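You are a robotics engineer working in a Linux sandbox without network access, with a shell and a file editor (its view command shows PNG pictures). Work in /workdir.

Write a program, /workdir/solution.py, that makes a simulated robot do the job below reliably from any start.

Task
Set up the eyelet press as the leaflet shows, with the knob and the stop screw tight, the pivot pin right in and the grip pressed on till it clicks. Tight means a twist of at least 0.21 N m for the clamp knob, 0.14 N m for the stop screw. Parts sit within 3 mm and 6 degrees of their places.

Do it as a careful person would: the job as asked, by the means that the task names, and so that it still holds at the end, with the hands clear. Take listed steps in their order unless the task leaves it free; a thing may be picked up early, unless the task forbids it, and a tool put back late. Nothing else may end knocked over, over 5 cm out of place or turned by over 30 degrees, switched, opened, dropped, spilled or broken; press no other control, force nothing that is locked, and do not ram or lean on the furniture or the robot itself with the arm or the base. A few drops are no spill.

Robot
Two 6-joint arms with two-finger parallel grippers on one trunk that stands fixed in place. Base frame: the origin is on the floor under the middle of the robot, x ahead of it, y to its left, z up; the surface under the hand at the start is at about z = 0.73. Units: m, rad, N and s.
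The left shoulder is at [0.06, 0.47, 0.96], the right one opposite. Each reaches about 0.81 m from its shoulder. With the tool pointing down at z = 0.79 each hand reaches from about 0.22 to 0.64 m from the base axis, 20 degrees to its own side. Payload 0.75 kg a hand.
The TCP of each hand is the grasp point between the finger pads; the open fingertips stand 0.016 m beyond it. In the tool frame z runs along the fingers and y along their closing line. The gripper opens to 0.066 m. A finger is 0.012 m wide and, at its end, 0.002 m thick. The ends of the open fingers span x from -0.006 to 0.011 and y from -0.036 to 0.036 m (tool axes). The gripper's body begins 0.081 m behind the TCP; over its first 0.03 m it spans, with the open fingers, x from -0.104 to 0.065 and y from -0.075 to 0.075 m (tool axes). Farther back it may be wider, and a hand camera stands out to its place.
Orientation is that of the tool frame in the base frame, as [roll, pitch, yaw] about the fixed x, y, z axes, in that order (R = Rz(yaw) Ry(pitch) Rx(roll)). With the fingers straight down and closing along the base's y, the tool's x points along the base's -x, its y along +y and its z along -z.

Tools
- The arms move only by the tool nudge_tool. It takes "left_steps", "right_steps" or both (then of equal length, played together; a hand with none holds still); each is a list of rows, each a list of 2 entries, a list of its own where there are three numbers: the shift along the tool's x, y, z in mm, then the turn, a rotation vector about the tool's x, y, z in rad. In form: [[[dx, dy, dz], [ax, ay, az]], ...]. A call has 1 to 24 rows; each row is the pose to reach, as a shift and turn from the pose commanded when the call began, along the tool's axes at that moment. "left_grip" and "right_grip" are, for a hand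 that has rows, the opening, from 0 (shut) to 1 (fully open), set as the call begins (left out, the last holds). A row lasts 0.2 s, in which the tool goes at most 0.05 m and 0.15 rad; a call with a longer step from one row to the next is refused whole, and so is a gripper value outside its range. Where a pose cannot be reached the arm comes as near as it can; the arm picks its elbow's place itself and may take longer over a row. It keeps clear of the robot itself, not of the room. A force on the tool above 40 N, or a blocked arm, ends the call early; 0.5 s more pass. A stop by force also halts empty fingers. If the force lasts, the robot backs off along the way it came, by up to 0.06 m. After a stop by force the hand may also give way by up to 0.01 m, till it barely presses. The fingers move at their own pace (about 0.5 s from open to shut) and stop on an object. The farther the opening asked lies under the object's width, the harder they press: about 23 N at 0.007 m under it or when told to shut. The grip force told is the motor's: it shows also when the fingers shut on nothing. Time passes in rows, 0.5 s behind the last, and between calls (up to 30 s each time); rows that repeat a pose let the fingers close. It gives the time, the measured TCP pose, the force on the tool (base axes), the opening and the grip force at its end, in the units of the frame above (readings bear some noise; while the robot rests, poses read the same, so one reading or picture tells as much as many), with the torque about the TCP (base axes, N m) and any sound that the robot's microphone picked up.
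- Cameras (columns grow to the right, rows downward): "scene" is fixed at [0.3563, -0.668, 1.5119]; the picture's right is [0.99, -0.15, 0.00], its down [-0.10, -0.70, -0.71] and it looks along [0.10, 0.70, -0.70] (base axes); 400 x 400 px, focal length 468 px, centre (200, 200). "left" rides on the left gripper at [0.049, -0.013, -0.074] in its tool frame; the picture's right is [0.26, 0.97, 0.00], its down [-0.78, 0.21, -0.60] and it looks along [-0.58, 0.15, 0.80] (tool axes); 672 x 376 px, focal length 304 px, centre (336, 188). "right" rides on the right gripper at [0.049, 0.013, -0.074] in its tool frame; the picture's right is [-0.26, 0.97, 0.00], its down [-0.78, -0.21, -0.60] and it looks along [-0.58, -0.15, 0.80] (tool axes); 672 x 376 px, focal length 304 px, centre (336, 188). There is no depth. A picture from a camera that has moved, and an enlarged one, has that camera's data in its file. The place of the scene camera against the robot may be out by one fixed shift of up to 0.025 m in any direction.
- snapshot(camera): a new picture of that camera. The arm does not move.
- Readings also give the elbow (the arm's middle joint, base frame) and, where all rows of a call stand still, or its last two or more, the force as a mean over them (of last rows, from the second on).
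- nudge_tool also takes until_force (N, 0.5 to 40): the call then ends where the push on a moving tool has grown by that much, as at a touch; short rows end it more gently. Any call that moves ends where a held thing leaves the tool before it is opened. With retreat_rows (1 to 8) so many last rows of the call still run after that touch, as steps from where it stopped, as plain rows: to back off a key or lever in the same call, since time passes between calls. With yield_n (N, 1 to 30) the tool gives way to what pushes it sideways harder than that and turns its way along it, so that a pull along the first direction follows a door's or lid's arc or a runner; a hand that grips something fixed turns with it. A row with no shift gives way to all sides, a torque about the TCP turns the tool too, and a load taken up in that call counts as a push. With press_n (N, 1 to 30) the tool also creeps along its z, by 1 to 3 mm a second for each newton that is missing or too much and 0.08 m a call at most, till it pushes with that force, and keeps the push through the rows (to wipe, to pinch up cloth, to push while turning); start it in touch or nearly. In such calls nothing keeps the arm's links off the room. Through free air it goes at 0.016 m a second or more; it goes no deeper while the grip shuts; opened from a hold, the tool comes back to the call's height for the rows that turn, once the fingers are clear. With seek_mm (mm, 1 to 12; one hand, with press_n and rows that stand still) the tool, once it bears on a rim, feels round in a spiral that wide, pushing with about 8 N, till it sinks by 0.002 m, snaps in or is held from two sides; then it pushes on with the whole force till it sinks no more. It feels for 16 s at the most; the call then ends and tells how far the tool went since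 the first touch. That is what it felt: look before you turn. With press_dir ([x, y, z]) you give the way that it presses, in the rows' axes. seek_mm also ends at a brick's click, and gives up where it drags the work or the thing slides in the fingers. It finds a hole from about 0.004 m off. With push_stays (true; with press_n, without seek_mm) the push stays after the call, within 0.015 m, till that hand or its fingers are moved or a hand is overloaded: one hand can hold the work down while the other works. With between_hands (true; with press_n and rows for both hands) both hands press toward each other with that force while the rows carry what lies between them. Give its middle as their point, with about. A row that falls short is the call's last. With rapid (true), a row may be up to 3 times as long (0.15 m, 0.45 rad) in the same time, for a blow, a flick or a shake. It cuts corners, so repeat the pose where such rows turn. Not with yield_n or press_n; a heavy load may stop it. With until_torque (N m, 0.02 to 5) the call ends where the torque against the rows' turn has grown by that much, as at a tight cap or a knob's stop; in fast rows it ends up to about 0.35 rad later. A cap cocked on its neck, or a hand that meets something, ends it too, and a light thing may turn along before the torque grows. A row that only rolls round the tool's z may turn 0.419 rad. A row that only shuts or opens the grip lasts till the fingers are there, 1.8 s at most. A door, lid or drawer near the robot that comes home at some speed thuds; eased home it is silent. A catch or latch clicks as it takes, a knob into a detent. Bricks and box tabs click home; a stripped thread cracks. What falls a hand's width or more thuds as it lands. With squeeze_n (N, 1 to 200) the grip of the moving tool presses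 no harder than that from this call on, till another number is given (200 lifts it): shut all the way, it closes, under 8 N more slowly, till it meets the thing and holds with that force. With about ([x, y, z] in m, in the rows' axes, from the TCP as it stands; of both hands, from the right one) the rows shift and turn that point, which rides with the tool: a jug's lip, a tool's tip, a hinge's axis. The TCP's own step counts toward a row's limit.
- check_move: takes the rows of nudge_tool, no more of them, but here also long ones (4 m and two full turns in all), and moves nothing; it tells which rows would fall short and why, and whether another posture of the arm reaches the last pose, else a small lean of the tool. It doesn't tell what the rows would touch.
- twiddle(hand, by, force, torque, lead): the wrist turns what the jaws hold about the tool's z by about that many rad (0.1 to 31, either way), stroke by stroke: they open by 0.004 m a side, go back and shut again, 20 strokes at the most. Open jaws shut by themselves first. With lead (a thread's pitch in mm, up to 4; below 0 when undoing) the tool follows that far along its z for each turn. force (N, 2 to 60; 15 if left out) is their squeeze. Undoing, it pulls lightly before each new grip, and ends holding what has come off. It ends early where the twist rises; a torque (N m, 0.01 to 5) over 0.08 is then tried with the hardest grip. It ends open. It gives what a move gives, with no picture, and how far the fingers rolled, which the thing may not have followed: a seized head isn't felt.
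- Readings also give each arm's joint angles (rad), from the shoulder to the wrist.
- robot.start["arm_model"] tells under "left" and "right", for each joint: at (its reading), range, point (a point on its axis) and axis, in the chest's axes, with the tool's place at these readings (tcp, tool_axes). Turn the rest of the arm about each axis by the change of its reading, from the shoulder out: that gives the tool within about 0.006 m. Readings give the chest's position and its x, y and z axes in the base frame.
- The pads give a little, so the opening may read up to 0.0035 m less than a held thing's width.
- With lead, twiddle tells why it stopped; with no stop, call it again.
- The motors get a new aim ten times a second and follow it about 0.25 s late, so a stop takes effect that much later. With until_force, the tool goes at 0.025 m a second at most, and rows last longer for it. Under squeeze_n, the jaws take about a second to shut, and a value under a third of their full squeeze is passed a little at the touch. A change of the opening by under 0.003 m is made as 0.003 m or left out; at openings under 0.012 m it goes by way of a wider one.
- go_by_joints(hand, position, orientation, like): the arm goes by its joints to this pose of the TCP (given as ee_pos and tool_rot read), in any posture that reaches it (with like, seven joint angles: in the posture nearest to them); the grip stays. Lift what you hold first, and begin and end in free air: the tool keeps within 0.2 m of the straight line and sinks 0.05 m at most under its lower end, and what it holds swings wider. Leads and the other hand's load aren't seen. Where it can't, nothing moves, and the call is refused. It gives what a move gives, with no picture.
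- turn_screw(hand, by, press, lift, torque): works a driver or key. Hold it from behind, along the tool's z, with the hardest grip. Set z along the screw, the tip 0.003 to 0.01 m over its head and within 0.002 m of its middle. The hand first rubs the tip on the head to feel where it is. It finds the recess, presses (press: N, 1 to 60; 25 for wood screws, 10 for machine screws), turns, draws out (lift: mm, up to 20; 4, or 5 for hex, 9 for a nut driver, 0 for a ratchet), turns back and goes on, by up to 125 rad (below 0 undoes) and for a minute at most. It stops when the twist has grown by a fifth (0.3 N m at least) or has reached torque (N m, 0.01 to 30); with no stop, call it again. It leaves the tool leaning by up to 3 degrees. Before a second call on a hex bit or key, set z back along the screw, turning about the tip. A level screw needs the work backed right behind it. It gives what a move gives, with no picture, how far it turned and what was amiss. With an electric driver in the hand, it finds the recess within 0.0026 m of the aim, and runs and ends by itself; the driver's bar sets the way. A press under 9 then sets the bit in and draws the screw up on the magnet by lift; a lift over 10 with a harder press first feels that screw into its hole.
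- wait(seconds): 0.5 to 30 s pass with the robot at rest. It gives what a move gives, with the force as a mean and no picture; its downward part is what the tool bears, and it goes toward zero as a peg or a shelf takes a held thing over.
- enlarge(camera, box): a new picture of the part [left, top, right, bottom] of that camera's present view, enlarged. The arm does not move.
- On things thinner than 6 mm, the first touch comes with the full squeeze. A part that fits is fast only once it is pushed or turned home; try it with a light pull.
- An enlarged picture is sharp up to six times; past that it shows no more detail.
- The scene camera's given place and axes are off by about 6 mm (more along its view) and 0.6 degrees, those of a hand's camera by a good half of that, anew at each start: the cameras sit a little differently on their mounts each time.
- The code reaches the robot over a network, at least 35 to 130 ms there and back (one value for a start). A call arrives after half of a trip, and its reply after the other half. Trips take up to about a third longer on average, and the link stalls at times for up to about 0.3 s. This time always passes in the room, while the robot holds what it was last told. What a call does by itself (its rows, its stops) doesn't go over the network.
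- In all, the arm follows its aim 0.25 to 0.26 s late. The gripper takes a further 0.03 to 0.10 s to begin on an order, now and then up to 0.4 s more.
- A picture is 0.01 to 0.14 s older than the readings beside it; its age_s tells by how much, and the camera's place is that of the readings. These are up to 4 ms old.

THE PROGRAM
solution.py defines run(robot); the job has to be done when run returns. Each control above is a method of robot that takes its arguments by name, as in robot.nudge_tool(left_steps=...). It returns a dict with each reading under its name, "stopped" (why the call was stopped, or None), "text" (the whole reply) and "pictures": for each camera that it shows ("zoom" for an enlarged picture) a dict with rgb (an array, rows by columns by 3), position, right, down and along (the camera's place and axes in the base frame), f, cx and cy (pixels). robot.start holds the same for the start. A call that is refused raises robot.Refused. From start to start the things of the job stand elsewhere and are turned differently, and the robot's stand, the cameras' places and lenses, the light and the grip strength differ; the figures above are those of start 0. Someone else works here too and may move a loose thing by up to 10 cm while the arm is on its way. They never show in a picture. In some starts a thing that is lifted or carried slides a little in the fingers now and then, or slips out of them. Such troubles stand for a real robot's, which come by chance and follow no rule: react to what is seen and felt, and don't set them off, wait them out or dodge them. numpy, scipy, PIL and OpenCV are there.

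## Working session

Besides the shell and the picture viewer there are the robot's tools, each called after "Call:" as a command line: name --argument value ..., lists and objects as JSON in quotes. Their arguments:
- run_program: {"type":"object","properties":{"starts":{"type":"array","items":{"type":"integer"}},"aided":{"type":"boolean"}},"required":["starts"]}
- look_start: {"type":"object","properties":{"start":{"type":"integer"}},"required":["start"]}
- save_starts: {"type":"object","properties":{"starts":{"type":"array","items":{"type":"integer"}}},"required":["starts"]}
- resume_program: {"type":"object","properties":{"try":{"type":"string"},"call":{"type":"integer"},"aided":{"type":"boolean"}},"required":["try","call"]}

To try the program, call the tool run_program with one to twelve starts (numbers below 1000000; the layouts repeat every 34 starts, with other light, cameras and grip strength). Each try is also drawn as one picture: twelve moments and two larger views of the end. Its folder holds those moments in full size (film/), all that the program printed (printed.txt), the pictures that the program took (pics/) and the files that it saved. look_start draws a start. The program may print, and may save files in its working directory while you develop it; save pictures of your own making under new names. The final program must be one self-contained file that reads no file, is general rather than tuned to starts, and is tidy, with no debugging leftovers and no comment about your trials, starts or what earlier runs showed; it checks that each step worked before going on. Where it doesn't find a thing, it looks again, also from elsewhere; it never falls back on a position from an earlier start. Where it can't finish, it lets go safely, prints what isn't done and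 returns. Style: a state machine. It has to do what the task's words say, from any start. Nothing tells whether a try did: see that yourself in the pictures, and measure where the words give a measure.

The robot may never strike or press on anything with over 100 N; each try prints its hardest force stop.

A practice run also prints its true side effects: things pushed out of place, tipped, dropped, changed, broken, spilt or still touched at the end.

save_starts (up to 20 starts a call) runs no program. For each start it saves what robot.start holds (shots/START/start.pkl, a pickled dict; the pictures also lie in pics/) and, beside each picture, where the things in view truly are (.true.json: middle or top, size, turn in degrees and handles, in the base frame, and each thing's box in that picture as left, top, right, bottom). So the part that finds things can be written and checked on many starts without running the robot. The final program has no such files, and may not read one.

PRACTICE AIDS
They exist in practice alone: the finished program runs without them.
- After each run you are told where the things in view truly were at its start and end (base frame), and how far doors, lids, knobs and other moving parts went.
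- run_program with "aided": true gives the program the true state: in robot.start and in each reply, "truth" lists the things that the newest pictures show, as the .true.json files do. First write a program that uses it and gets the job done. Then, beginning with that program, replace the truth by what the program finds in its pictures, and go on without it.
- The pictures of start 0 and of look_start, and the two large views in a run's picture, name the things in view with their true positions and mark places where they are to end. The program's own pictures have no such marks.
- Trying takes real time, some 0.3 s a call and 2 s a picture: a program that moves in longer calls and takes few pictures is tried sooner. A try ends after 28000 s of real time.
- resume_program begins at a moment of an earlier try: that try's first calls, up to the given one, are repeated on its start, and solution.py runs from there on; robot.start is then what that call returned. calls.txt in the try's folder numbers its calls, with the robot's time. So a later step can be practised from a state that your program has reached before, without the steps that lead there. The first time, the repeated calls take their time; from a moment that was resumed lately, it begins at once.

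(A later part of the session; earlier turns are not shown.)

```bash
cd /workdir; cat src/h_find.py
```

```text
# ----------------------------------------------------------- finding things

# How each thing may rest: the tilt of its z from the vertical, its turns about that z, and the step of heading to try.
RESTS = {"rack": [(0, (0,), 5)], "rest": [(0, (0,), 5)], "spring": [(0, (0,), 45), (90, (0, 90, 180, 270), 15)],
         "screw": [(90, (0,), 12), (180, (0,), 360), (70, (0,), 15)], "shoe": [(0, (0,), 7.5)],
         "knob": [(90, (0, 22), 12), (180, (0, 15, 30), 360), (69, (0,), 15)], "pin": [(85, (0,), 12), (180, (0,), 360)],
         "grip": [(90, (0,), 10), (0, (0,), 360)], "ram": [(86, (0,), 7.5), (180, (0,), 360)], "lever": [(90, (0, 90), 5)],
         "die": [(0, (0,), 360), (157, (0,), 45), (90, (0,), 20), (62, (0,), 20), (28, (0,), 45)]}
SPINS = {"spring": (0, 90, 180, 270), "knob": (0, 15, 30)}
TOPS = {"rack": 0.012, "rest": 0.012, "shoe": 0.01, "press": 0.014}
HEAD = 0.12
LEVEL = np.array([[0, 0, 1.0], [0, -1, 0], [1, 0, 0]])
STOWED = {"ram": ("rack", pose(None, (-0.028, 0.0625, 0.012))), "lever": ("rest", pose(LEVEL, (-0.088, 0.04, 0.032))),
          "pin": ("rest", pose(rot(-EZ * 90 * DEG) @ LEVEL, (-0.06, -0.01, 0.025))),
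          "grip": ("rest", pose(LEVEL, (0.013, -0.03, 0.029)))}
# The least and most brightness, redness and yellowness of each thing.
STEEL, BLACK = ((-0.9, 0.9), (-0.22, 0.25), (-0.22, 0.4)), ((-3, -0.1), (-0.25, 0.2), (-0.25, 0.25))
WOOD = ((-0.9, 0.7), (0.12, 0.5), (0.15, 0.6))
TINTS = {"rack": WOOD, "rest": WOOD, "shoe": ((-3, 0.2),) + BLACK[1:], "die": STEEL, "knob": BLACK, "ram": STEEL,
         "screw": ((-2, 1), (0.05, 0.6), (0.55, 3)), "spring": ((-2, 0.6), (0.3, 3), (-0.4, 0.35)),
         "pin": ((-2, 1), (0.5, 3), (0.4, 3)), "grip": BLACK, "lever": STEEL}


def tints(rgb, neutral):
    """Brightness, redness and yellowness of pixels, as logarithms against the bench's colour."""
    r, g, b = np.moveaxis(np.log((np.asarray(rgb, np.float32) + 6) / (neutral + 6)), -1, 0)
    return (r + g + b) / 3, r - g, g - b


def bench_colour(view):
    """The commonest pale colour in the upper, free part of a picture."""
    pixels = cv2.resize(view.rgb[:200], None, fx=0.125, fy=0.125, interpolation=cv2.INTER_AREA).reshape(-1, 3)
    level, red, yellow = tints(pixels, np.array([90, 98, 108], np.float32))
    place = np.c_[level * 0.25, red, yellow]
    crowd = np.exp(-cdist(place, place, "sqeuclidean") / 0.004).sum(1)
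    return pixels[(crowd * np.exp(-(red ** 2 + yellow ** 2) / 0.05 - np.minimum(level + 0.5, 0) ** 2 / 0.1)).argmax()].astype(np.float32)


def darker(view):
    """Mask of the pixels that are darker than their surroundings."""
    grey = cv2.blur(view.rgb[..., 1], (3, 3))
    return grey < 0.84 * cv2.medianBlur(np.where(view.fingers(), np.uint8(np.median(grey[:150])), grey), 81)


def blobs(mask, least, close=3):
    """Centre and area of each patch of a mask, the largest first."""
    mask = cv2.morphologyEx(mask.astype(np.uint8), cv2.MORPH_CLOSE, np.ones((close, close), np.uint8))
    _, _, stats, centres = cv2.connectedComponentsWithStats(mask)
    return sorted(((c, s[4]) for c, s in zip(centres[1:], stats[1:]) if s[4] >= least), key=lambda b: -b[1])


def slid(view, shape, T, reach, others=(), blur=2.0, most=200):
    """Score and pose of a shape after it is swung about the camera to where its edges match best."""
    score, shift, _ = view.slide(shape, T, reach, others, blur, most)
    uv = view.project(apply(T, shape.middle))[0]
    return score, turned(T, swing(unit(view.rays(uv)), unit(view.rays(uv + shift))), view.T[:3, 3])


def on_workplace(P):
    """Which points, in the press's frame, lie on the stretch of bench that belongs to this job."""
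    return (P[..., 0] > -0.31) & (P[..., 0] < 0.19) & (P[..., 1] > -0.37) & (P[..., 1] < 0.5)


def best_of(scored, n):
    return [item[1] for item in sorted(scored, key=lambda item: -item[0])[:n]]


def lowest(name, T):
    return apply(T, np.vstack(SHAPES[name].pieces))[:, 2].min()


def middle(name, T):
    return apply(T, SHAPES[name].middle)


def laid(name, R, spot):
    """The pose of a thing that is turned by R and rests on the bench with its middle over a spot."""
    T = pose(R, np.r_[spot[:2], 0] - R @ SHAPES[name].middle)
    return shifted(T, EZ * (BENCH_Z - lowest(name, T)))


def rest_turns(name, leaning):
    rests = RESTS[name] + [(tilt, SPINS.get(name, (0,)), 20) for tilt in (20, 45, 70) * leaning]
    return [rot(EZ * yaw * DEG) @ rot(EY * tilt * DEG) @ rot(EZ * spin * DEG)
            for tilt, spins, step in rests for spin in spins for yaw in np.arange(0, 360, step)]


def tinted(name, rgb, neutral):
    """Mask of the pixels that have a thing's colour."""
    return np.all([(t > low) & (t < high) for t, (low, high) in zip(tints(rgb, neutral), TINTS[name])], axis=0)


def colour_share(name, T, view, neutral):
    """The share of a thing's place in a picture that has its colour."""
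    inside = view.cover([(SHAPES[name], T)]) & ~view.fingers()
    return float(tinted(name, view.rgb[inside], neutral).mean()) if inside.any() else 0.0


def merit(fit):
    return fit.support * min(1, fit.count / 120) ** 0.5


def looseness(name, T, shift, height, tilt):
    """What is known of a resting thing's pose; its heading is freer than its tilt, and coils and flutes may lie any way."""
    cover = np.linalg.inv(spread((shift, shift, height), (tilt, tilt, max(tilt, 0.12))))
    spin = np.r_[0, 0, 0, T[:3, 2]] * (0.6 if name in SPINS else 0)
    return np.linalg.inv(cover + np.outer(spin, spin))


def storey(point, others):
    """The height of the press's head if a point is just above that, or else the height of the bench."""
    near = any(shape is SHAPES["press"] and shape.distance(apply(inv(T), [point]))[0] < 0.03 for shape, T in others)
    return BENCH_Z + HEAD * (near and point[2] > BENCH_Z + HEAD - 0.01)


def floor_under(point, others):
    """The height of the bench, or of the flat top that lies on it, under a point."""
    tops = {SHAPES[name]: top for name, top in TOPS.items()}
    return BENCH_Z + max([0] + [tops[shape] + TOPS["press"] * (T[2, 3] > BENCH_Z + 0.009) for shape, T in others
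                                if shape in tops and shape.distance(apply(inv(T), [[*point[:2], T[2, 3] + 0.005]]))[0] < 0.001])


def varied(name, poses):
    """The first three poses, and the next five that are turned unlike all before them."""
    chosen, axis = poses[:3], 0 if name in ("shoe",) + BOARDS else 2
    for T in poses[3:]:
        if all(T[:3, axis] @ other[:3, axis] < math.cos(32 * DEG) for other in chosen):
            chosen.append(T)
    return chosen[:8]


def recognise(name, view, point, reach, others, hints=()):
    """The best fit of a thing that rests, any way up or as hinted, within reach (m) of the line of sight to a point."""
    level = storey(point, others)
    shape, spot = SHAPES[name], view.on_level(view.project(point)[0], level + 0.015)
    rough = view.crop(spot, shape.radius + reach + 0.01, np.clip(42 / shape.radius, 600, 2200))
    pixels = int(reach * rough.f / rough.project(spot)[1])
    guesses, fits = [], []
    for R in rest_turns(name, level > BENCH_Z):
        T = shifted(laid(name, R, spot), EZ * (level - BENCH_Z))
        score, shift, _ = rough.slide(shape, T, pixels, [o for o in others if o[0] not in map(SHAPES.get, TOPS)], 1.6, 100)
        centre = middle(name, T)
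        aim = rough.project(centre)[0] + shift
        height = centre[2] + max(floor_under(rough.on_level(aim, centre[2] + 0.008), others) - level, 0)
        guesses.append((score, shifted(T, rough.on_level(aim, height) - centre)))
    starts = [slid(rough, shape, T, pixels, others, 1.6)[1] for T in hints] + varied(name, best_of(guesses, len(guesses)))
    for k, G in enumerate(starts):
        if k > 3 and merit(best_of(fits, 1)[0]) > 0.65:
            break
        for height, tilt, favour in ((0.0005, 0.006, 1.15), (0.006, 0.002 / shape.radius, 1))[:1 if name in BOARDS else 2]:
            prior = looseness(name, G, 0.012, height, tilt)
            T = fit_edges(shape, G, [rough], prior, others, (4, 3, 2, 1.2), most=200).T
            fit = fit_edges(shape, T, [view], prior, others, (3, 2), G, 400)
            fit = fit_edges(shape, fit.T, [view], looseness(name, G, 0.004, 0.002, 0.0006 / shape.radius), others, (1.6, 1.3), most=400)
            fits.append((merit(fit) * fit.count ** 0.1 * favour, fit))
    return best_of(fits, 1)[0]


def oddities(view, known, press):
    """Pixels round which a picture shows edges of all directions that no known thing explains, the clearest first."""
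    small = [(shape, T) for shape, T in known if shape not in (SHAPES["rack"], SHAPES["rest"], SHAPES["press"], SHAPES["shoe"])]
    explained = (view.fingers(5) | view.cover(small, 3)).astype(np.uint8)
    for shape, T in known:
        if len(shape.P):
            for u, v in np.rint(view.project(apply(T, shape.P[view.samples(shape, T, most=3000)]))[0]).astype(int):
                cv2.circle(explained, (u, v), 3, 1, -1)
    maps = np.array([cv2.GaussianBlur(m * m * (1 - explained), (0, 0), 6) for m in view.maps()])
    odd = np.sqrt(maps[:4] * maps[4:]).sum(0)
    v, u = np.nonzero((odd >= cv2.dilate(odd, np.ones((19, 19), np.uint8))) & (odd > 0.012))
    uv = np.c_[u, v][np.argsort(-odd[v, u])].astype(float)
    spots = view.on_level(uv, BENCH_Z + 0.015)
    return uv[on_workplace(apply(inv(press), spots)) & (np.linalg.norm(spots - view.T[:3, 3], axis=1) < 0.52)]


def leaflet_pose(views, press):
    """Where the leaflet stands: its foot is the longest straight step from the bench to something paler behind the press."""
    x, y = np.meshgrid(np.arange(0.05, 0.28, 0.002), np.arange(-0.4, 0.4, 0.01), indexing="ij")
    P, total, seen = apply(press, np.c_[x.ravel(), y.ravel(), np.zeros(x.size)]), np.zeros(x.shape), np.zeros(x.shape)
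    for view in views:
        free, level = view.open_to(P, [(SHAPES["press"], press)], 0.003), np.full(len(P), np.nan)
        u, v = np.rint(view.project(P[free])[0]).astype(int).T
        level[free] = np.log(view.rgb[v, u, 2] + 6.0)
        step = level.reshape(x.shape)[4:] - level.reshape(x.shape)[:-4]
        total[2:-2] += np.nan_to_num(np.clip(step, -0.25, 0.25))
        seen[2:-2] += np.isfinite(step)
    steps, options = total / (seen + 0.3), []
    for yaw in np.arange(-20, 21) * DEG:
        rows = np.clip(np.arange(len(x))[:, None] - np.rint(y * math.tan(yaw) / 0.002).astype(int), 0, len(x) - 1)
        score = cv2.blur(np.take_along_axis(steps, rows, 0), (43, 1), borderType=cv2.BORDER_CONSTANT) - 0.3 * x - 0.005 * np.abs(y)
        k = score.argmax()
        options.append((score.flat[k], pose(rot(EZ * yaw), (x.flat[k], y.flat[k], 0))))
    note("leaflet", max(o[0] for o in options), best_of(options, 1)[0][:3, 3] / MM, heading(best_of(options, 1)[0][:3, 0]) / DEG)
    return press @ best_of(options, 1)[0]


def loosened(info, shift, turn):
    """What is left of the knowledge of a pose when so much doubt is added."""
    return np.linalg.inv(np.linalg.inv(info + spread(0.1, 1.0)) + np.linalg.inv(spread(shift, turn)))


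def fused(new, old):
    """Two fits of one thing made into one, or the new one alone where they disagree."""
    difference = np.concatenate(gap(new.T, old.T))
    step = np.linalg.solve(new.info + old.info, old.info @ difference)
    if step @ new.info @ difference > 60:
        return new
    return Fit(nudged(new.T, step), new.info + old.info, new.support, new.count)
```

```bash
cd /workdir; cat src/i_sight.py
```

```text
# ----------------------------------------------------------------- looking

MIDDLE = np.array([0.46, 0.02, BENCH_Z])
ZONES = ("unknown", "clutter", "backdrop", "leaflet")


def nearer_hand(point):
    return "left" if point[1] > 0 else "right"


class Cell:
    """The two arms, and what is known about the things before them."""

    def __init__(self, robot):
        self.robot, self.calibration = robot, Calibration()
        self.things, self.certainty, self.held, self.neutral = {}, {}, {}, {}
        self.arms = {hand: Arm(robot, hand, self.calibration, self.held) for hand in HANDS}
        self.rng, self.dead_ends, self.steadying, self.way_out = np.random.default_rng(0), [], None, {}

    def obstacles(self, without=()):
        known = dict(self.things)
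        if self.calibration.press is None:
            known["unknown"] = pose(None, MIDDLE)
        else:
            known["press"] = self.calibration.press
        return [(SHAPES[name], T) for name, T in known.items() if name not in without]

    def held_points(self, hand):
        if hand not in self.held:
            return None
        name, T = self.held[hand]
        return apply(T, SHAPES[name].P[::len(SHAPES[name].P) // 120])

    def body(self, hand):
        return body_balls(hand, self.arms[hand].angles(), self.arms[hand].width, self.held_points(hand))

    def space(self, hand):
        width = self.arms[hand].width if hand in self.held else max(self.arms[hand].width, self.arms[hand].opening)
        return Space(hand, self.obstacles(), width, self.held_points(hand), self.body(OTHER[hand]))

    def withdraw(self, hand):
        """Goes out of a tight spot in a straight line, as far as the arm can, with the fingers open unless they carry a part."""
        if hand in self.way_out:
            arm, (T, shift, opening) = self.arms[hand], self.way_out.pop(hand)
            if hand not in self.held and arm.told < opening:
                arm.relax()
                arm.grip(opening)
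            left = norm(shift) - gap(T, arm.tool())[0] @ unit(shift)
            for length in np.arange(left, 0.004, -0.01):
                with contextlib.suppress(Trouble):
                    arm.line(shifted(arm.tool(), unit(shift) * length), pace=0.01, free=False)
                    return

    def travel(self, hand, q, margin=0.025):
        """Takes an arm to a posture through free space, more slowly with a part in hand."""
        self.withdraw(hand)
        path = None if q is None else self.space(hand).route(self.arms[hand].angles(), q, margin)
        if path is None:
            raise Trouble("the " + hand + " arm finds no free way")
        self.arms[hand].follow(path, 0.02 if hand in self.held else 0.035)

    def waiting(self, hand):
        """A posture out of the other arm's way; a hand that carries something stays low over the bench."""
        for z, x in itertools.product((0.08, 0.12, 0.18) * (hand in self.held), (-0.08, -0.02, -0.14)):
            spot = apply(self.calibration.press, (x, -0.27 * SIDE[hand], z))
            q = inverse(hand, pose(tool_axes(heading(spot - SHOULDER[hand]), 0.15), spot))
            if comfortable(q) and self.space(hand).room(q) > 0.025:
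                return q
        return PARKED

    def park(self, hand):
        if hand != self.steadying and norm(self.arms[hand].angles() - self.waiting(hand)) > 0.2:
            self.travel(hand, self.waiting(hand))

    def look(self, hand, point=None, radius=0.05):
        """A picture from a hand's camera, enlarged round a point if one is given."""
        arm = self.arms[hand]
        if point is None:
            picture = self.robot.snapshot(camera=hand)["pictures"][hand]
        else:
            lens = self.robot.start["pictures"][hand]
            size, c = np.array(lens["rgb"].shape[1::-1]), apply(inv(arm.camera()), point)
            depth = max(c[2], 0.02)
            span = np.rint(size * np.clip(2 * radius * lens["f"] / depth / size[1], 1 / 6, 1))
            corner = np.clip(np.rint(np.array([lens["cx"], lens["cy"]]) + lens["f"] * c[:2] / depth - span / 2), 0, size - span)
            picture = self.robot.enlarge(camera=hand, box=np.r_[corner, corner + span].astype(int).tolist())["pictures"]["zoom"]
        arm.read_camera(picture)
        return View(picture, arm.camera(), [(jaws_shape(arm.width), inv(self.calibration.mount[hand]))])

    def screens(self, hand, without=()):
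        """Everything that may stand between a hand's camera and what it looks at."""
        other = self.arms[OTHER[hand]]
        held = [(SHAPES[name], self.arms[h].tool() @ T) for h, (name, T) in self.held.items() if name not in without]
        solid = self.obstacles(tuple(without) + ZONES)
        return solid + held + [(jaws_shape(other.width), other.tool()), (SHAPES["palm"], other.tool())]

    def vantage(self, hand, point, distance, side=EZ, firmness=3.0, without=(), room=0.035):
        """A posture from which the hand's camera sees a point, as nearly as may be from that side."""
        mount, here, options = self.calibration.mount[hand], self.arms[hand].angles(), []
        gaze = unit((0.5 * SIDE[hand], -0.3, 1) if hand in self.held else (0, -0.22, 1))
        for _ in range(1500):
            R = tool_axes(heading(point - SHOULDER[hand]) + self.rng.uniform(-1.7, 1.7), self.rng.uniform(-0.6, 1.6))
            R = R @ rot(EZ * self.rng.normal() * 0.8)
            sight, stretch = R @ mount[:3, :3] @ gaze, self.rng.uniform(-0.1, 0.9) ** 3
            q = inverse(hand, pose(R, point - R @ mount[:3, 3] - sight * distance * (1 + stretch)))
            if comfortable(q, 0.05):
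                options.append((firmness * norm(sight + unit(side)) + 2 * stretch + 0.25 * norm(q - here), q))
        space, screens = self.space(hand), self.screens(hand, without) + [STAND]
        around = point + np.vstack([np.eye(3), -np.eye(3)[:2]]) * 0.006
        for _, q in sorted(options, key=lambda option: option[0]):
            eye = (forward(hand, q) @ mount)[:3, 3]
            if space.room(q) > room and not any(s.hides(apply(inv(T), around), apply(inv(T), eye), 0).any() for s, T in screens):
                return q
        return None

    def visit(self, hand, *args, **options):
        """Takes a hand to a vantage, with empty fingers open so that they hide little; tells whether there was one."""
        self.withdraw(hand)
        if hand not in self.held:
            self.arms[hand].opening = OPEN
        q = self.vantage(hand, *args, **options)
        if q is not None:
            self.travel(hand, q)
        return q is not None

    def measure_mount(self, hand, views):
        """Finds where the camera sits on the hand from how it sees the fingers."""
        jaws = jaws_shape(self.arms[hand].width)
        views = [view.moved(CAMERA[hand], ()) for view in views]
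        starts = [pose(None, np.array(d) * MM) for d in itertools.product(range(-10, 11, 2), range(-10, 11, 2), range(-14, 15, 2))]
        starts = best_of([(views[-1].match(jaws, T, blur=4), T) for T in starts], 8)
        fit = max((fit_edges(jaws, T, views[-2:], spread(0.008, 0.005), (), (7, 4, 2), UPRIGHT, 200) for T in starts),
                  key=lambda f: f.support)
        fit = fit_edges(jaws, fit.T, views, spread(0.008, 0.006), (), (2, 1.5, 1), UPRIGHT)
        if fit.support > 0.45:
            self.calibration.mount[hand] = inv(fit.T) @ CAMERA[hand]
            self.calibration.mount_seen[hand] = (self.calibration.mount[hand], spread(0.0003, 0.004))
        note("mount", hand, fit.support, fit.T[:3, 3] / MM)

    def search_press(self, hand, view):
        """Tries the press on each large blue patch of a picture."""
        press, fits = SHAPES["press"], [Fit(UPRIGHT)]
        _, red, yellow = tints(cv2.blur(view.rgb, (3, 3)), self.neutral[hand])
        for centre, _ in blobs((red < -0.2) & (yellow < -0.08), 250)[:3]:
            spot, guesses = view.on_level(centre, BENCH_Z + 0.045), []
            if norm(spot - MIDDLE) < 0.45:
                for yaw in np.arange(-64, 73, 8) * DEG:
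                    R = rot(EZ * yaw)
                    guesses.append(slid(view, press, pose(R, spot - R @ (-0.005, 0.025, 0.045)), 30))
                fits += [fit_edges(press, T, [view], spread(0.02, 0.08), (), (8, 6, 4, 3, 2, 1.5, 1), most=400)
                         for T in best_of(guesses, 5)]
        return max(fits, key=lambda f: f.support * min(1, f.count / 200))

    def sight_press(self, hand, views, rough=False):
        """Fits the press in pictures taken from one posture and so corrects the calibration and the pictures' pose."""
        arm, press, T = self.arms[hand], SHAPES["press"], self.calibration.press
        others = self.screens(hand, ["press"])
        fit = fit_edges(press, T, views[:1], spread(0.003, 0.012), others, (5, 3, 2), most=400)
        if rough or fit.support < 0.55:
            eye, axis = views[0].T[:3, 3], views[0].T[:3, 2]
            guesses = [slid(views[0], press, shifted(turned(T, axis * roll * DEG, eye), axis * depth), 55 if rough else 25, others, 2.5)
                       for roll in ((-7.5, -5, -2.5, 0, 2.5, 5, 7.5) if rough else (0,)) for depth in (-0.01, 0, 0.01)]
            fit = max([fit] + [fit_edges(press, G, views[:1], spread(0.02, 0.08), others, (8, 6, 4, 3, 2), most=400)
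                               for G in best_of(guesses, 4 if rough else 2)], key=lambda f: f.support)
        fit = fit_edges(press, fit.T, views, spread(0.005, 0.03), others, (2.5, 1.5, 1))
        good = fit.support > 0.5 and fit.count > 100
        note("press", hand, fit.support, fit.count, (apply(fit.T, (0, 0, 0.08)) - apply(T, (0, 0, 0.08))) / MM)
        show("press", views[0], [(press, fit.T)], others, not good)
        if good:
            self.calibration.add(hand, arm.q, views[0].T, fit)
            for view in views:
                view.T = arm.camera()
        return good

    def find_press(self, hand):
        """Looks down on the bench from high up until the press is made out."""
        views = []
        for x, y in ((0, 0), (0, -0.15), (0, 0.15), (-0.1, 0), (0.08, 0)):
            spot = MIDDLE + (x, y, 0) if self.calibration.press is None else self.calibration.press[:3, 3] + (x / 2, y / 2, 0)
            if self.visit(hand, spot, 0.44, (-0.35, -0.15 * SIDE[hand], 1), without=["press"]):
                views.append(self.look(hand))
                self.neutral[hand] = bench_colour(views[-1])
                self.measure_mount(hand, views[-2:])
                view = views[-1].moved(self.arms[hand].camera(), [(jaws_shape(OPEN), inv(self.calibration.mount[hand]))])
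                fit = self.search_press(hand, view)
                note("search", hand, fit.support, fit.count)
                show("search", view, [(SHAPES["press"], fit.T)])
                if fit.support > 0.52 and fit.count > 150:
                    self.calibration.add(hand, self.arms[hand].q, view.T, fit)
                    return
        raise Trouble("the press was not found")

    def calibrate(self, hand):
        """Views the press from several sides, from afar at first; gives the pictures."""
        seen, views = 0, []
        for distance, side in ((0.4, (-0.8, 0.5, 1)), (0.36, (0, 0.6, 1)), (0.33, (-0.7, -0.3, 1)), (0.28, (-0.1, 0, 1)),
                               (0.26, (-0.2, 1.2, 1)), (0.24, (-1.2, 0.8, 1)), (0.24, (-1.1, -0.3, 1))):
            spot = apply(self.calibration.press, (-0.01, 0.01, 0.07))
            if self.visit(hand, spot, distance, np.multiply(side, (1, -SIDE[hand], 1)), without=["press"], room=0.045):
                views.append(self.look(hand))
                seen += self.sight_press(hand, views[-1:], rough=seen < 3)
        if seen < 4:
            raise Trouble("the " + hand + " camera does not make out the press")
        self.measure_mount(hand, views[-5:])
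        self.calibration.solve()
        return views

    def roam(self, centre, spread_by):
        """Yields hands and their pictures, each aimed at the part of the bench that has been seen least so far."""
        cells = np.array([(x, y, BENCH_Z + 0.018) for x in np.arange(0.16, 0.76, 0.02) for y in np.arange(-0.56, 0.62, 0.02)])
        local = apply(inv(self.calibration.press), cells)
        cells = cells[on_workplace(local) & (SHAPES["press"].distance(local) > 0)]
        want = np.exp(-0.5 * (np.linalg.norm((cells - centre)[:, :2], axis=1) / spread_by) ** 2)
        near = np.exp(-0.5 * (cdist(cells, cells) / 0.07) ** 2).astype(np.float32)
        while True:
            k = (near @ want).argmax()
            hand = nearer_hand(cells[k] + self.rng.uniform(-0.04, 0.04))
            self.park(OTHER[hand])
            away = unit((cells[k] - self.calibration.press[:3, 3]) * (1, 1, 0))
            want *= 1 - 0.3 * near[k]
            if self.visit(hand, cells[k], 0.34, EZ + 0.2 * away + self.rng.normal(size=3) * 0.15, without=SHAPES):
                view = self.look(hand)
                close = np.linalg.norm(cells - view.T[:3, 3], axis=1) < 0.47
                want[close & view.open_to(cells, self.screens(hand, self.things) + [STAND], 0.004)] *= 0.15
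                yield hand, view

    def record(self, name, fit):
        """Keeps a sight of a resting thing, joined with the last one and set down on what it lies on."""
        fit = Fit(fit.T, loosened(fit.info, 0.0003, 0.004), fit.support, fit.count)
        if name in self.things and name in self.certainty:
            fit = fused(fit, Fit(self.things[name], loosened(self.certainty[name], 0.001, 0.008)))
        T, centre = fit.T, middle(name, fit.T)
        for axis in T[:3, :3].T[::-1][:3 if name in ("shoe", "lever") + BOARDS else 1]:
            square = EZ * np.sign(axis[2]) if abs(axis[2]) > 0.7 else unit(axis * (1, 1, 0))
            turn = swing(axis, square)
            if norm(turn) < (8 * DEG if abs(axis[2]) > 0.7 and name != "lever" else 2 * DEG):
                T = turned(T, turn, centre)
                if abs(axis[2]) > 0.7:
                    break
        fall = floor_under(centre, self.obstacles([name])) - lowest(name, T)
        cover = np.linalg.inv(fit.info)
        if abs(fall) > 0.002 + min(2 * math.sqrt(cover[2, 2]), 0.004) and name not in BOARDS:
            fall = max(BENCH_Z - lowest(name, T), 0)
        T = shifted(T, cover[:3, 2] / (cover[2, 2] + 0.0002 ** 2) * fall)
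        note("record", name, merit(fit), middle(name, T) / MM, T[:3, 2], fall / MM)
        self.things[name], self.certainty[name] = T, fit.info

    def credit(self, hand, name, fit, view):
        """The merit of a fit, less where things do not usually lie.

        It has none if it is of the wrong colour, is inside another thing, or would do as well farther along some straight edges.
        """
        centre, low, others = middle(name, fit.T), lowest(name, fit.T), self.obstacles((name,) + ZONES)
        share = colour_share(name, fit.T, view, self.neutral[hand])
        clash = name not in BOARDS and any(shape.distance(apply(inv(T), [centre]))[0] < 0 for shape, T in others
                                           if shape not in map(SHAPES.get, BOARDS))
        height = low - storey(centre, others)
        aloft = min(abs(height), abs(low - floor_under(centre, others))) > 0.0045 and name not in BOARDS + tuple(STOWED)
        beyond = any(SHAPES[zone].distance(apply(inv(self.things[zone]), [centre]))[0] < 0 for zone in ("backdrop", "leaflet"))
        note("try", name, merit(fit), fit.count, share, clash, aloft, beyond, centre / MM, (low - BENCH_Z) / MM)
        if name in ("ram", "lever"):
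            along = [shifted(fit.T, fit.T[:3, 2] * SHAPES[name].radius * d) for d in (-0.4, 0.4)]
            rivals = [fit_edges(SHAPES[name], T, [view], spread(0.0003, 0.003), others, (1.3,)) for T in along]
            clash |= max(rival.support for rival in rivals) > 0.9 * fit.support
        if clash or share < (0.2 if name == "pin" else 0.4) or not -0.016 < height < 0.045:
            return 0.0
        return merit(fit) - 0.08 * aloft - 0.08 * beyond - 0.03 * (name == "die")

    def leads(self, hand, view, name):
        """Pixels of a picture where something that is not yet known might be that thing."""
        press, found = self.calibration.press, []
        if TINTS[name] is not STEEL:
            known = self.screens(hand, () if name in BOARDS else BOARDS + ("press",))
            mask = tinted(name, cv2.blur(view.rgb, (3, 3)), self.neutral[hand]) & ~view.fingers() & ~view.cover(known, 2)
            mask &= darker(view) if name in ("knob", "grip", "shoe") else True
            area = (SHAPES[name].radius * view.f / (view.T[2, 3] - BENCH_Z)) ** 2
            found = [uv for uv, size in blobs(mask, 0.12 * area, 5) if size < 6 * area]
        if TINTS[name] is STEEL or name in ("shoe", "knob"):
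            found += list(oddities(view, self.screens(hand), press)[:5])
        spots = [view.on_level(uv, BENCH_Z + 0.015) for uv in found]
        return [spot for spot in spots if on_workplace(apply(inv(press), spot)) and norm(spot - view.T[:3, 3]) < 0.55][:7]

    def scan(self, hand, view, names):
        """Searches a picture for things, enlarging the small ones; gives (name, fit) pairs, the likeliest first."""
        others, enlarged, found = self.screens(hand), [], []
        for name in names:
            radius = SHAPES[name].radius
            for spot in self.leads(hand, view, name):
                if sum(norm(spot - place) < 0.015 for tried, place in self.dead_ends if tried == name) > 1:
                    continue
                close = view if radius > 0.03 else next((v for place, v in enlarged if norm(place - spot) < 0.01), None)
                if close is None:
                    close = self.look(hand, spot, 0.045)
                    enlarged.append((spot, close))
                fit = recognise(name, close, spot, min(radius, 0.09), others)
                show(name + "_try", close, [(SHAPES[name], fit.T)], others)
                credit = self.credit(hand, name, fit, close)
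                if credit > 0.4:
                    found.append((credit, (name, fit)))
                if credit > 0.6:
                    break
                self.dead_ends.append((name, spot))
        return best_of(found, 12)

    def confirm(self, name, fit):
        """Goes to where a thing seemed to be and recognises it afresh."""
        shape, spot = SHAPES[name], middle(name, fit.T)
        hand = nearer_hand(spot)
        self.park(OTHER[hand])
        for _ in range(2):
            side = EZ + (0.3 if name in BOARDS else 0.7) * unit((SHOULDER[hand] - spot) * (1, 1, 0))
            if not self.visit(hand, spot, 0.2 + 1.4 * shape.radius, side, without=BOARDS + ("shoe",)):
                return False
            view, others = self.look(hand, spot, shape.radius * 1.3 + 0.02), self.screens(hand)
            rivals = [n for n in next((kin for kin in (BOARDS, ("die", "knob")) if name in kin), [name]) if n not in self.things]
            fits = {n: recognise(n, view, spot, 0.012 + shape.radius * 0.6, others, [fit.T] * (n == name)) for n in rivals}
            credit, name = max((self.credit(hand, n, fits[n], view), n) for n in rivals)
            fit, spot = fits[name], middle(name, fits[name].T)
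            show(name + "_conf", view, [(SHAPES[name], fit.T)], others)
            if credit < 0.43:
                return False
            outline, before = apply(fit.T, SHAPES[name].P[::20]), self.screens(hand, BOARDS) * (name not in BOARDS)
            if credit > 0.54 and view.open_to(outline).mean() > 0.75 and view.open_to(outline, before).mean() > 0.6:
                self.record(name, fit)
                for part, (board, T) in STOWED.items():
                    if board == name:
                        self.things.setdefault(part, self.things[name] @ T)
                return True
        return False

    def survey(self, names, centre, spread_by, views=14):
        """Looks about the bench, first round a centre, until the things are found; gives those that were not."""
        self.dead_ends = []
        pictures = itertools.islice(self.roam(centre, spread_by), views)
        while missing := [name for name in names if name not in self.things]:
            hand, view = next(pictures, (None, None))
            if view is None:
                break
            show("survey", view)
            for name, fit in self.scan(hand, view, missing):
                if name not in self.things:
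                    self.confirm(name, fit)
        return missing

    def in_sight(self, hand, name):
        """Whether a hand's camera has a thing in view; the lever has to show both its ends, or its length tells nothing."""
        T = self.things[name]
        ends = middle(name, T) + np.outer((-1, 1), T[:3, 2]) * SHAPES[name].radius * (name == "lever")
        return all(abs(x) < 0.95 * z and abs(y) < 0.52 * z for x, y, z in apply(inv(self.arms[hand].camera()), ends))

    def sharpen(self, hand, name):
        """Looks closely at a resting thing; tells whether it is still about where it was."""
        shape, T, others = SHAPES[name], self.things[name], self.screens(hand, [name])
        view = self.look(hand, middle(name, T), shape.radius + 0.018)
        rough = view.crop(middle(name, T), shape.radius + 0.02, 2200)
        starts = [spun(T, a * DEG) for a in SPINS.get(name, (0,))]
        fits = []
        for start in starts + [slid(rough, shape, S, 18, others)[1] for S in starts]:
            start = fit_edges(shape, start, [rough], looseness(name, start, 0.003, 0.002, 0.03), others, (4, 3, 2), most=300).T
            fits.append(fit_edges(shape, start, [view], looseness(name, start, 0.003, 0.002, 0.03), others, (3, 2, 1.3)))
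        fit = max(fits, key=lambda f: merit(f) - 5 * norm(middle(name, f.T) - middle(name, T)))
        if merit(fit) < 0.62 and not (name in STOWED and merit(fit) > 0.45):
            again = recognise(name, view, middle(name, T), 0.02, others)
            if merit(again) > merit(fit) + 0.07 and self.credit(hand, name, again, view) > 0.5:
                fit = again
        show("sharp_" + name, view, [(shape, fit.T)], others)
        if merit(fit) > 0.42:
            self.record(name, fit)
        return merit(fit) > 0.42

    def inspect(self, hand, view=None):
        """Measures how a part sits in the fingers, but for the lever's slide and roll; tells whether it was made out there."""
        arm, (name, held) = self.arms[hand], self.held[hand]
        shape = SHAPES[name]
        view = view or self.look(hand, middle(name, arm.tool() @ held), shape.radius + 0.014)
        tool, others = arm.tool(), self.screens(hand, [name])

        def refit(T, widths):
            prior = spread((0.003, 0.0006, 0.003), (0.03, 0.2, 0.03), tool[:3, :3])
            slide, spin = np.r_[T[:3, 2], 0, 0, 0], np.r_[0, 0, 0, T[:3, 2]]
            if name == "lever":
                prior = prior + np.outer(slide, slide) / 0.0002 ** 2 + np.outer(spin, spin) / 0.001 ** 2
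            if name in SPINS:
                prior = np.linalg.inv(np.linalg.inv(prior) + np.outer(spin, spin) * 0.6 ** 2)
            return fit_edges(shape, T, [view], pinned(prior, T, apply(tool, PINCH)), others, widths, most=400)

        T = tool @ held
        fit = max((refit(T, widths) for widths in ((12, 7, 4, 2.5, 2), (4, 2.5, 2))), key=merit)
        if merit(fit) < 0.6:
            rough, reach = view.crop(apply(tool, PINCH), 2 * shape.radius + 0.01, 2500), 40 if name == "lever" else 90
            starts = [turned(T, tool[:3, 1] * a * DEG, apply(tool, PINCH)) for a in range(-reach, reach + 1, 5)]
            starts = best_of([slid(rough, shape, S, 20, others) for S in starts], 5)
            again = max((refit(S, (7, 4, 2.5, 2)) for S in starts), key=merit)
            fit = again if merit(again) > merit(fit) + 0.03 else fit
        now = inv(tool) @ fit.T
        note("inspect", name, merit(fit), fit.count, (middle(name, now) - middle(name, held)) / MM, swing(held[:3, 2], now[:3, 2]) / DEG, arm.width / MM)
        show("held_" + name, view, [(shape, fit.T)], others)
        seen = merit(fit) > 0.35 + min(0.6 * norm(swing(held[:3, 2], now[:3, 2])), 0.15)
        if seen:
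            self.held[hand], self.certainty[name] = (name, now), fit.info
        return seen
```

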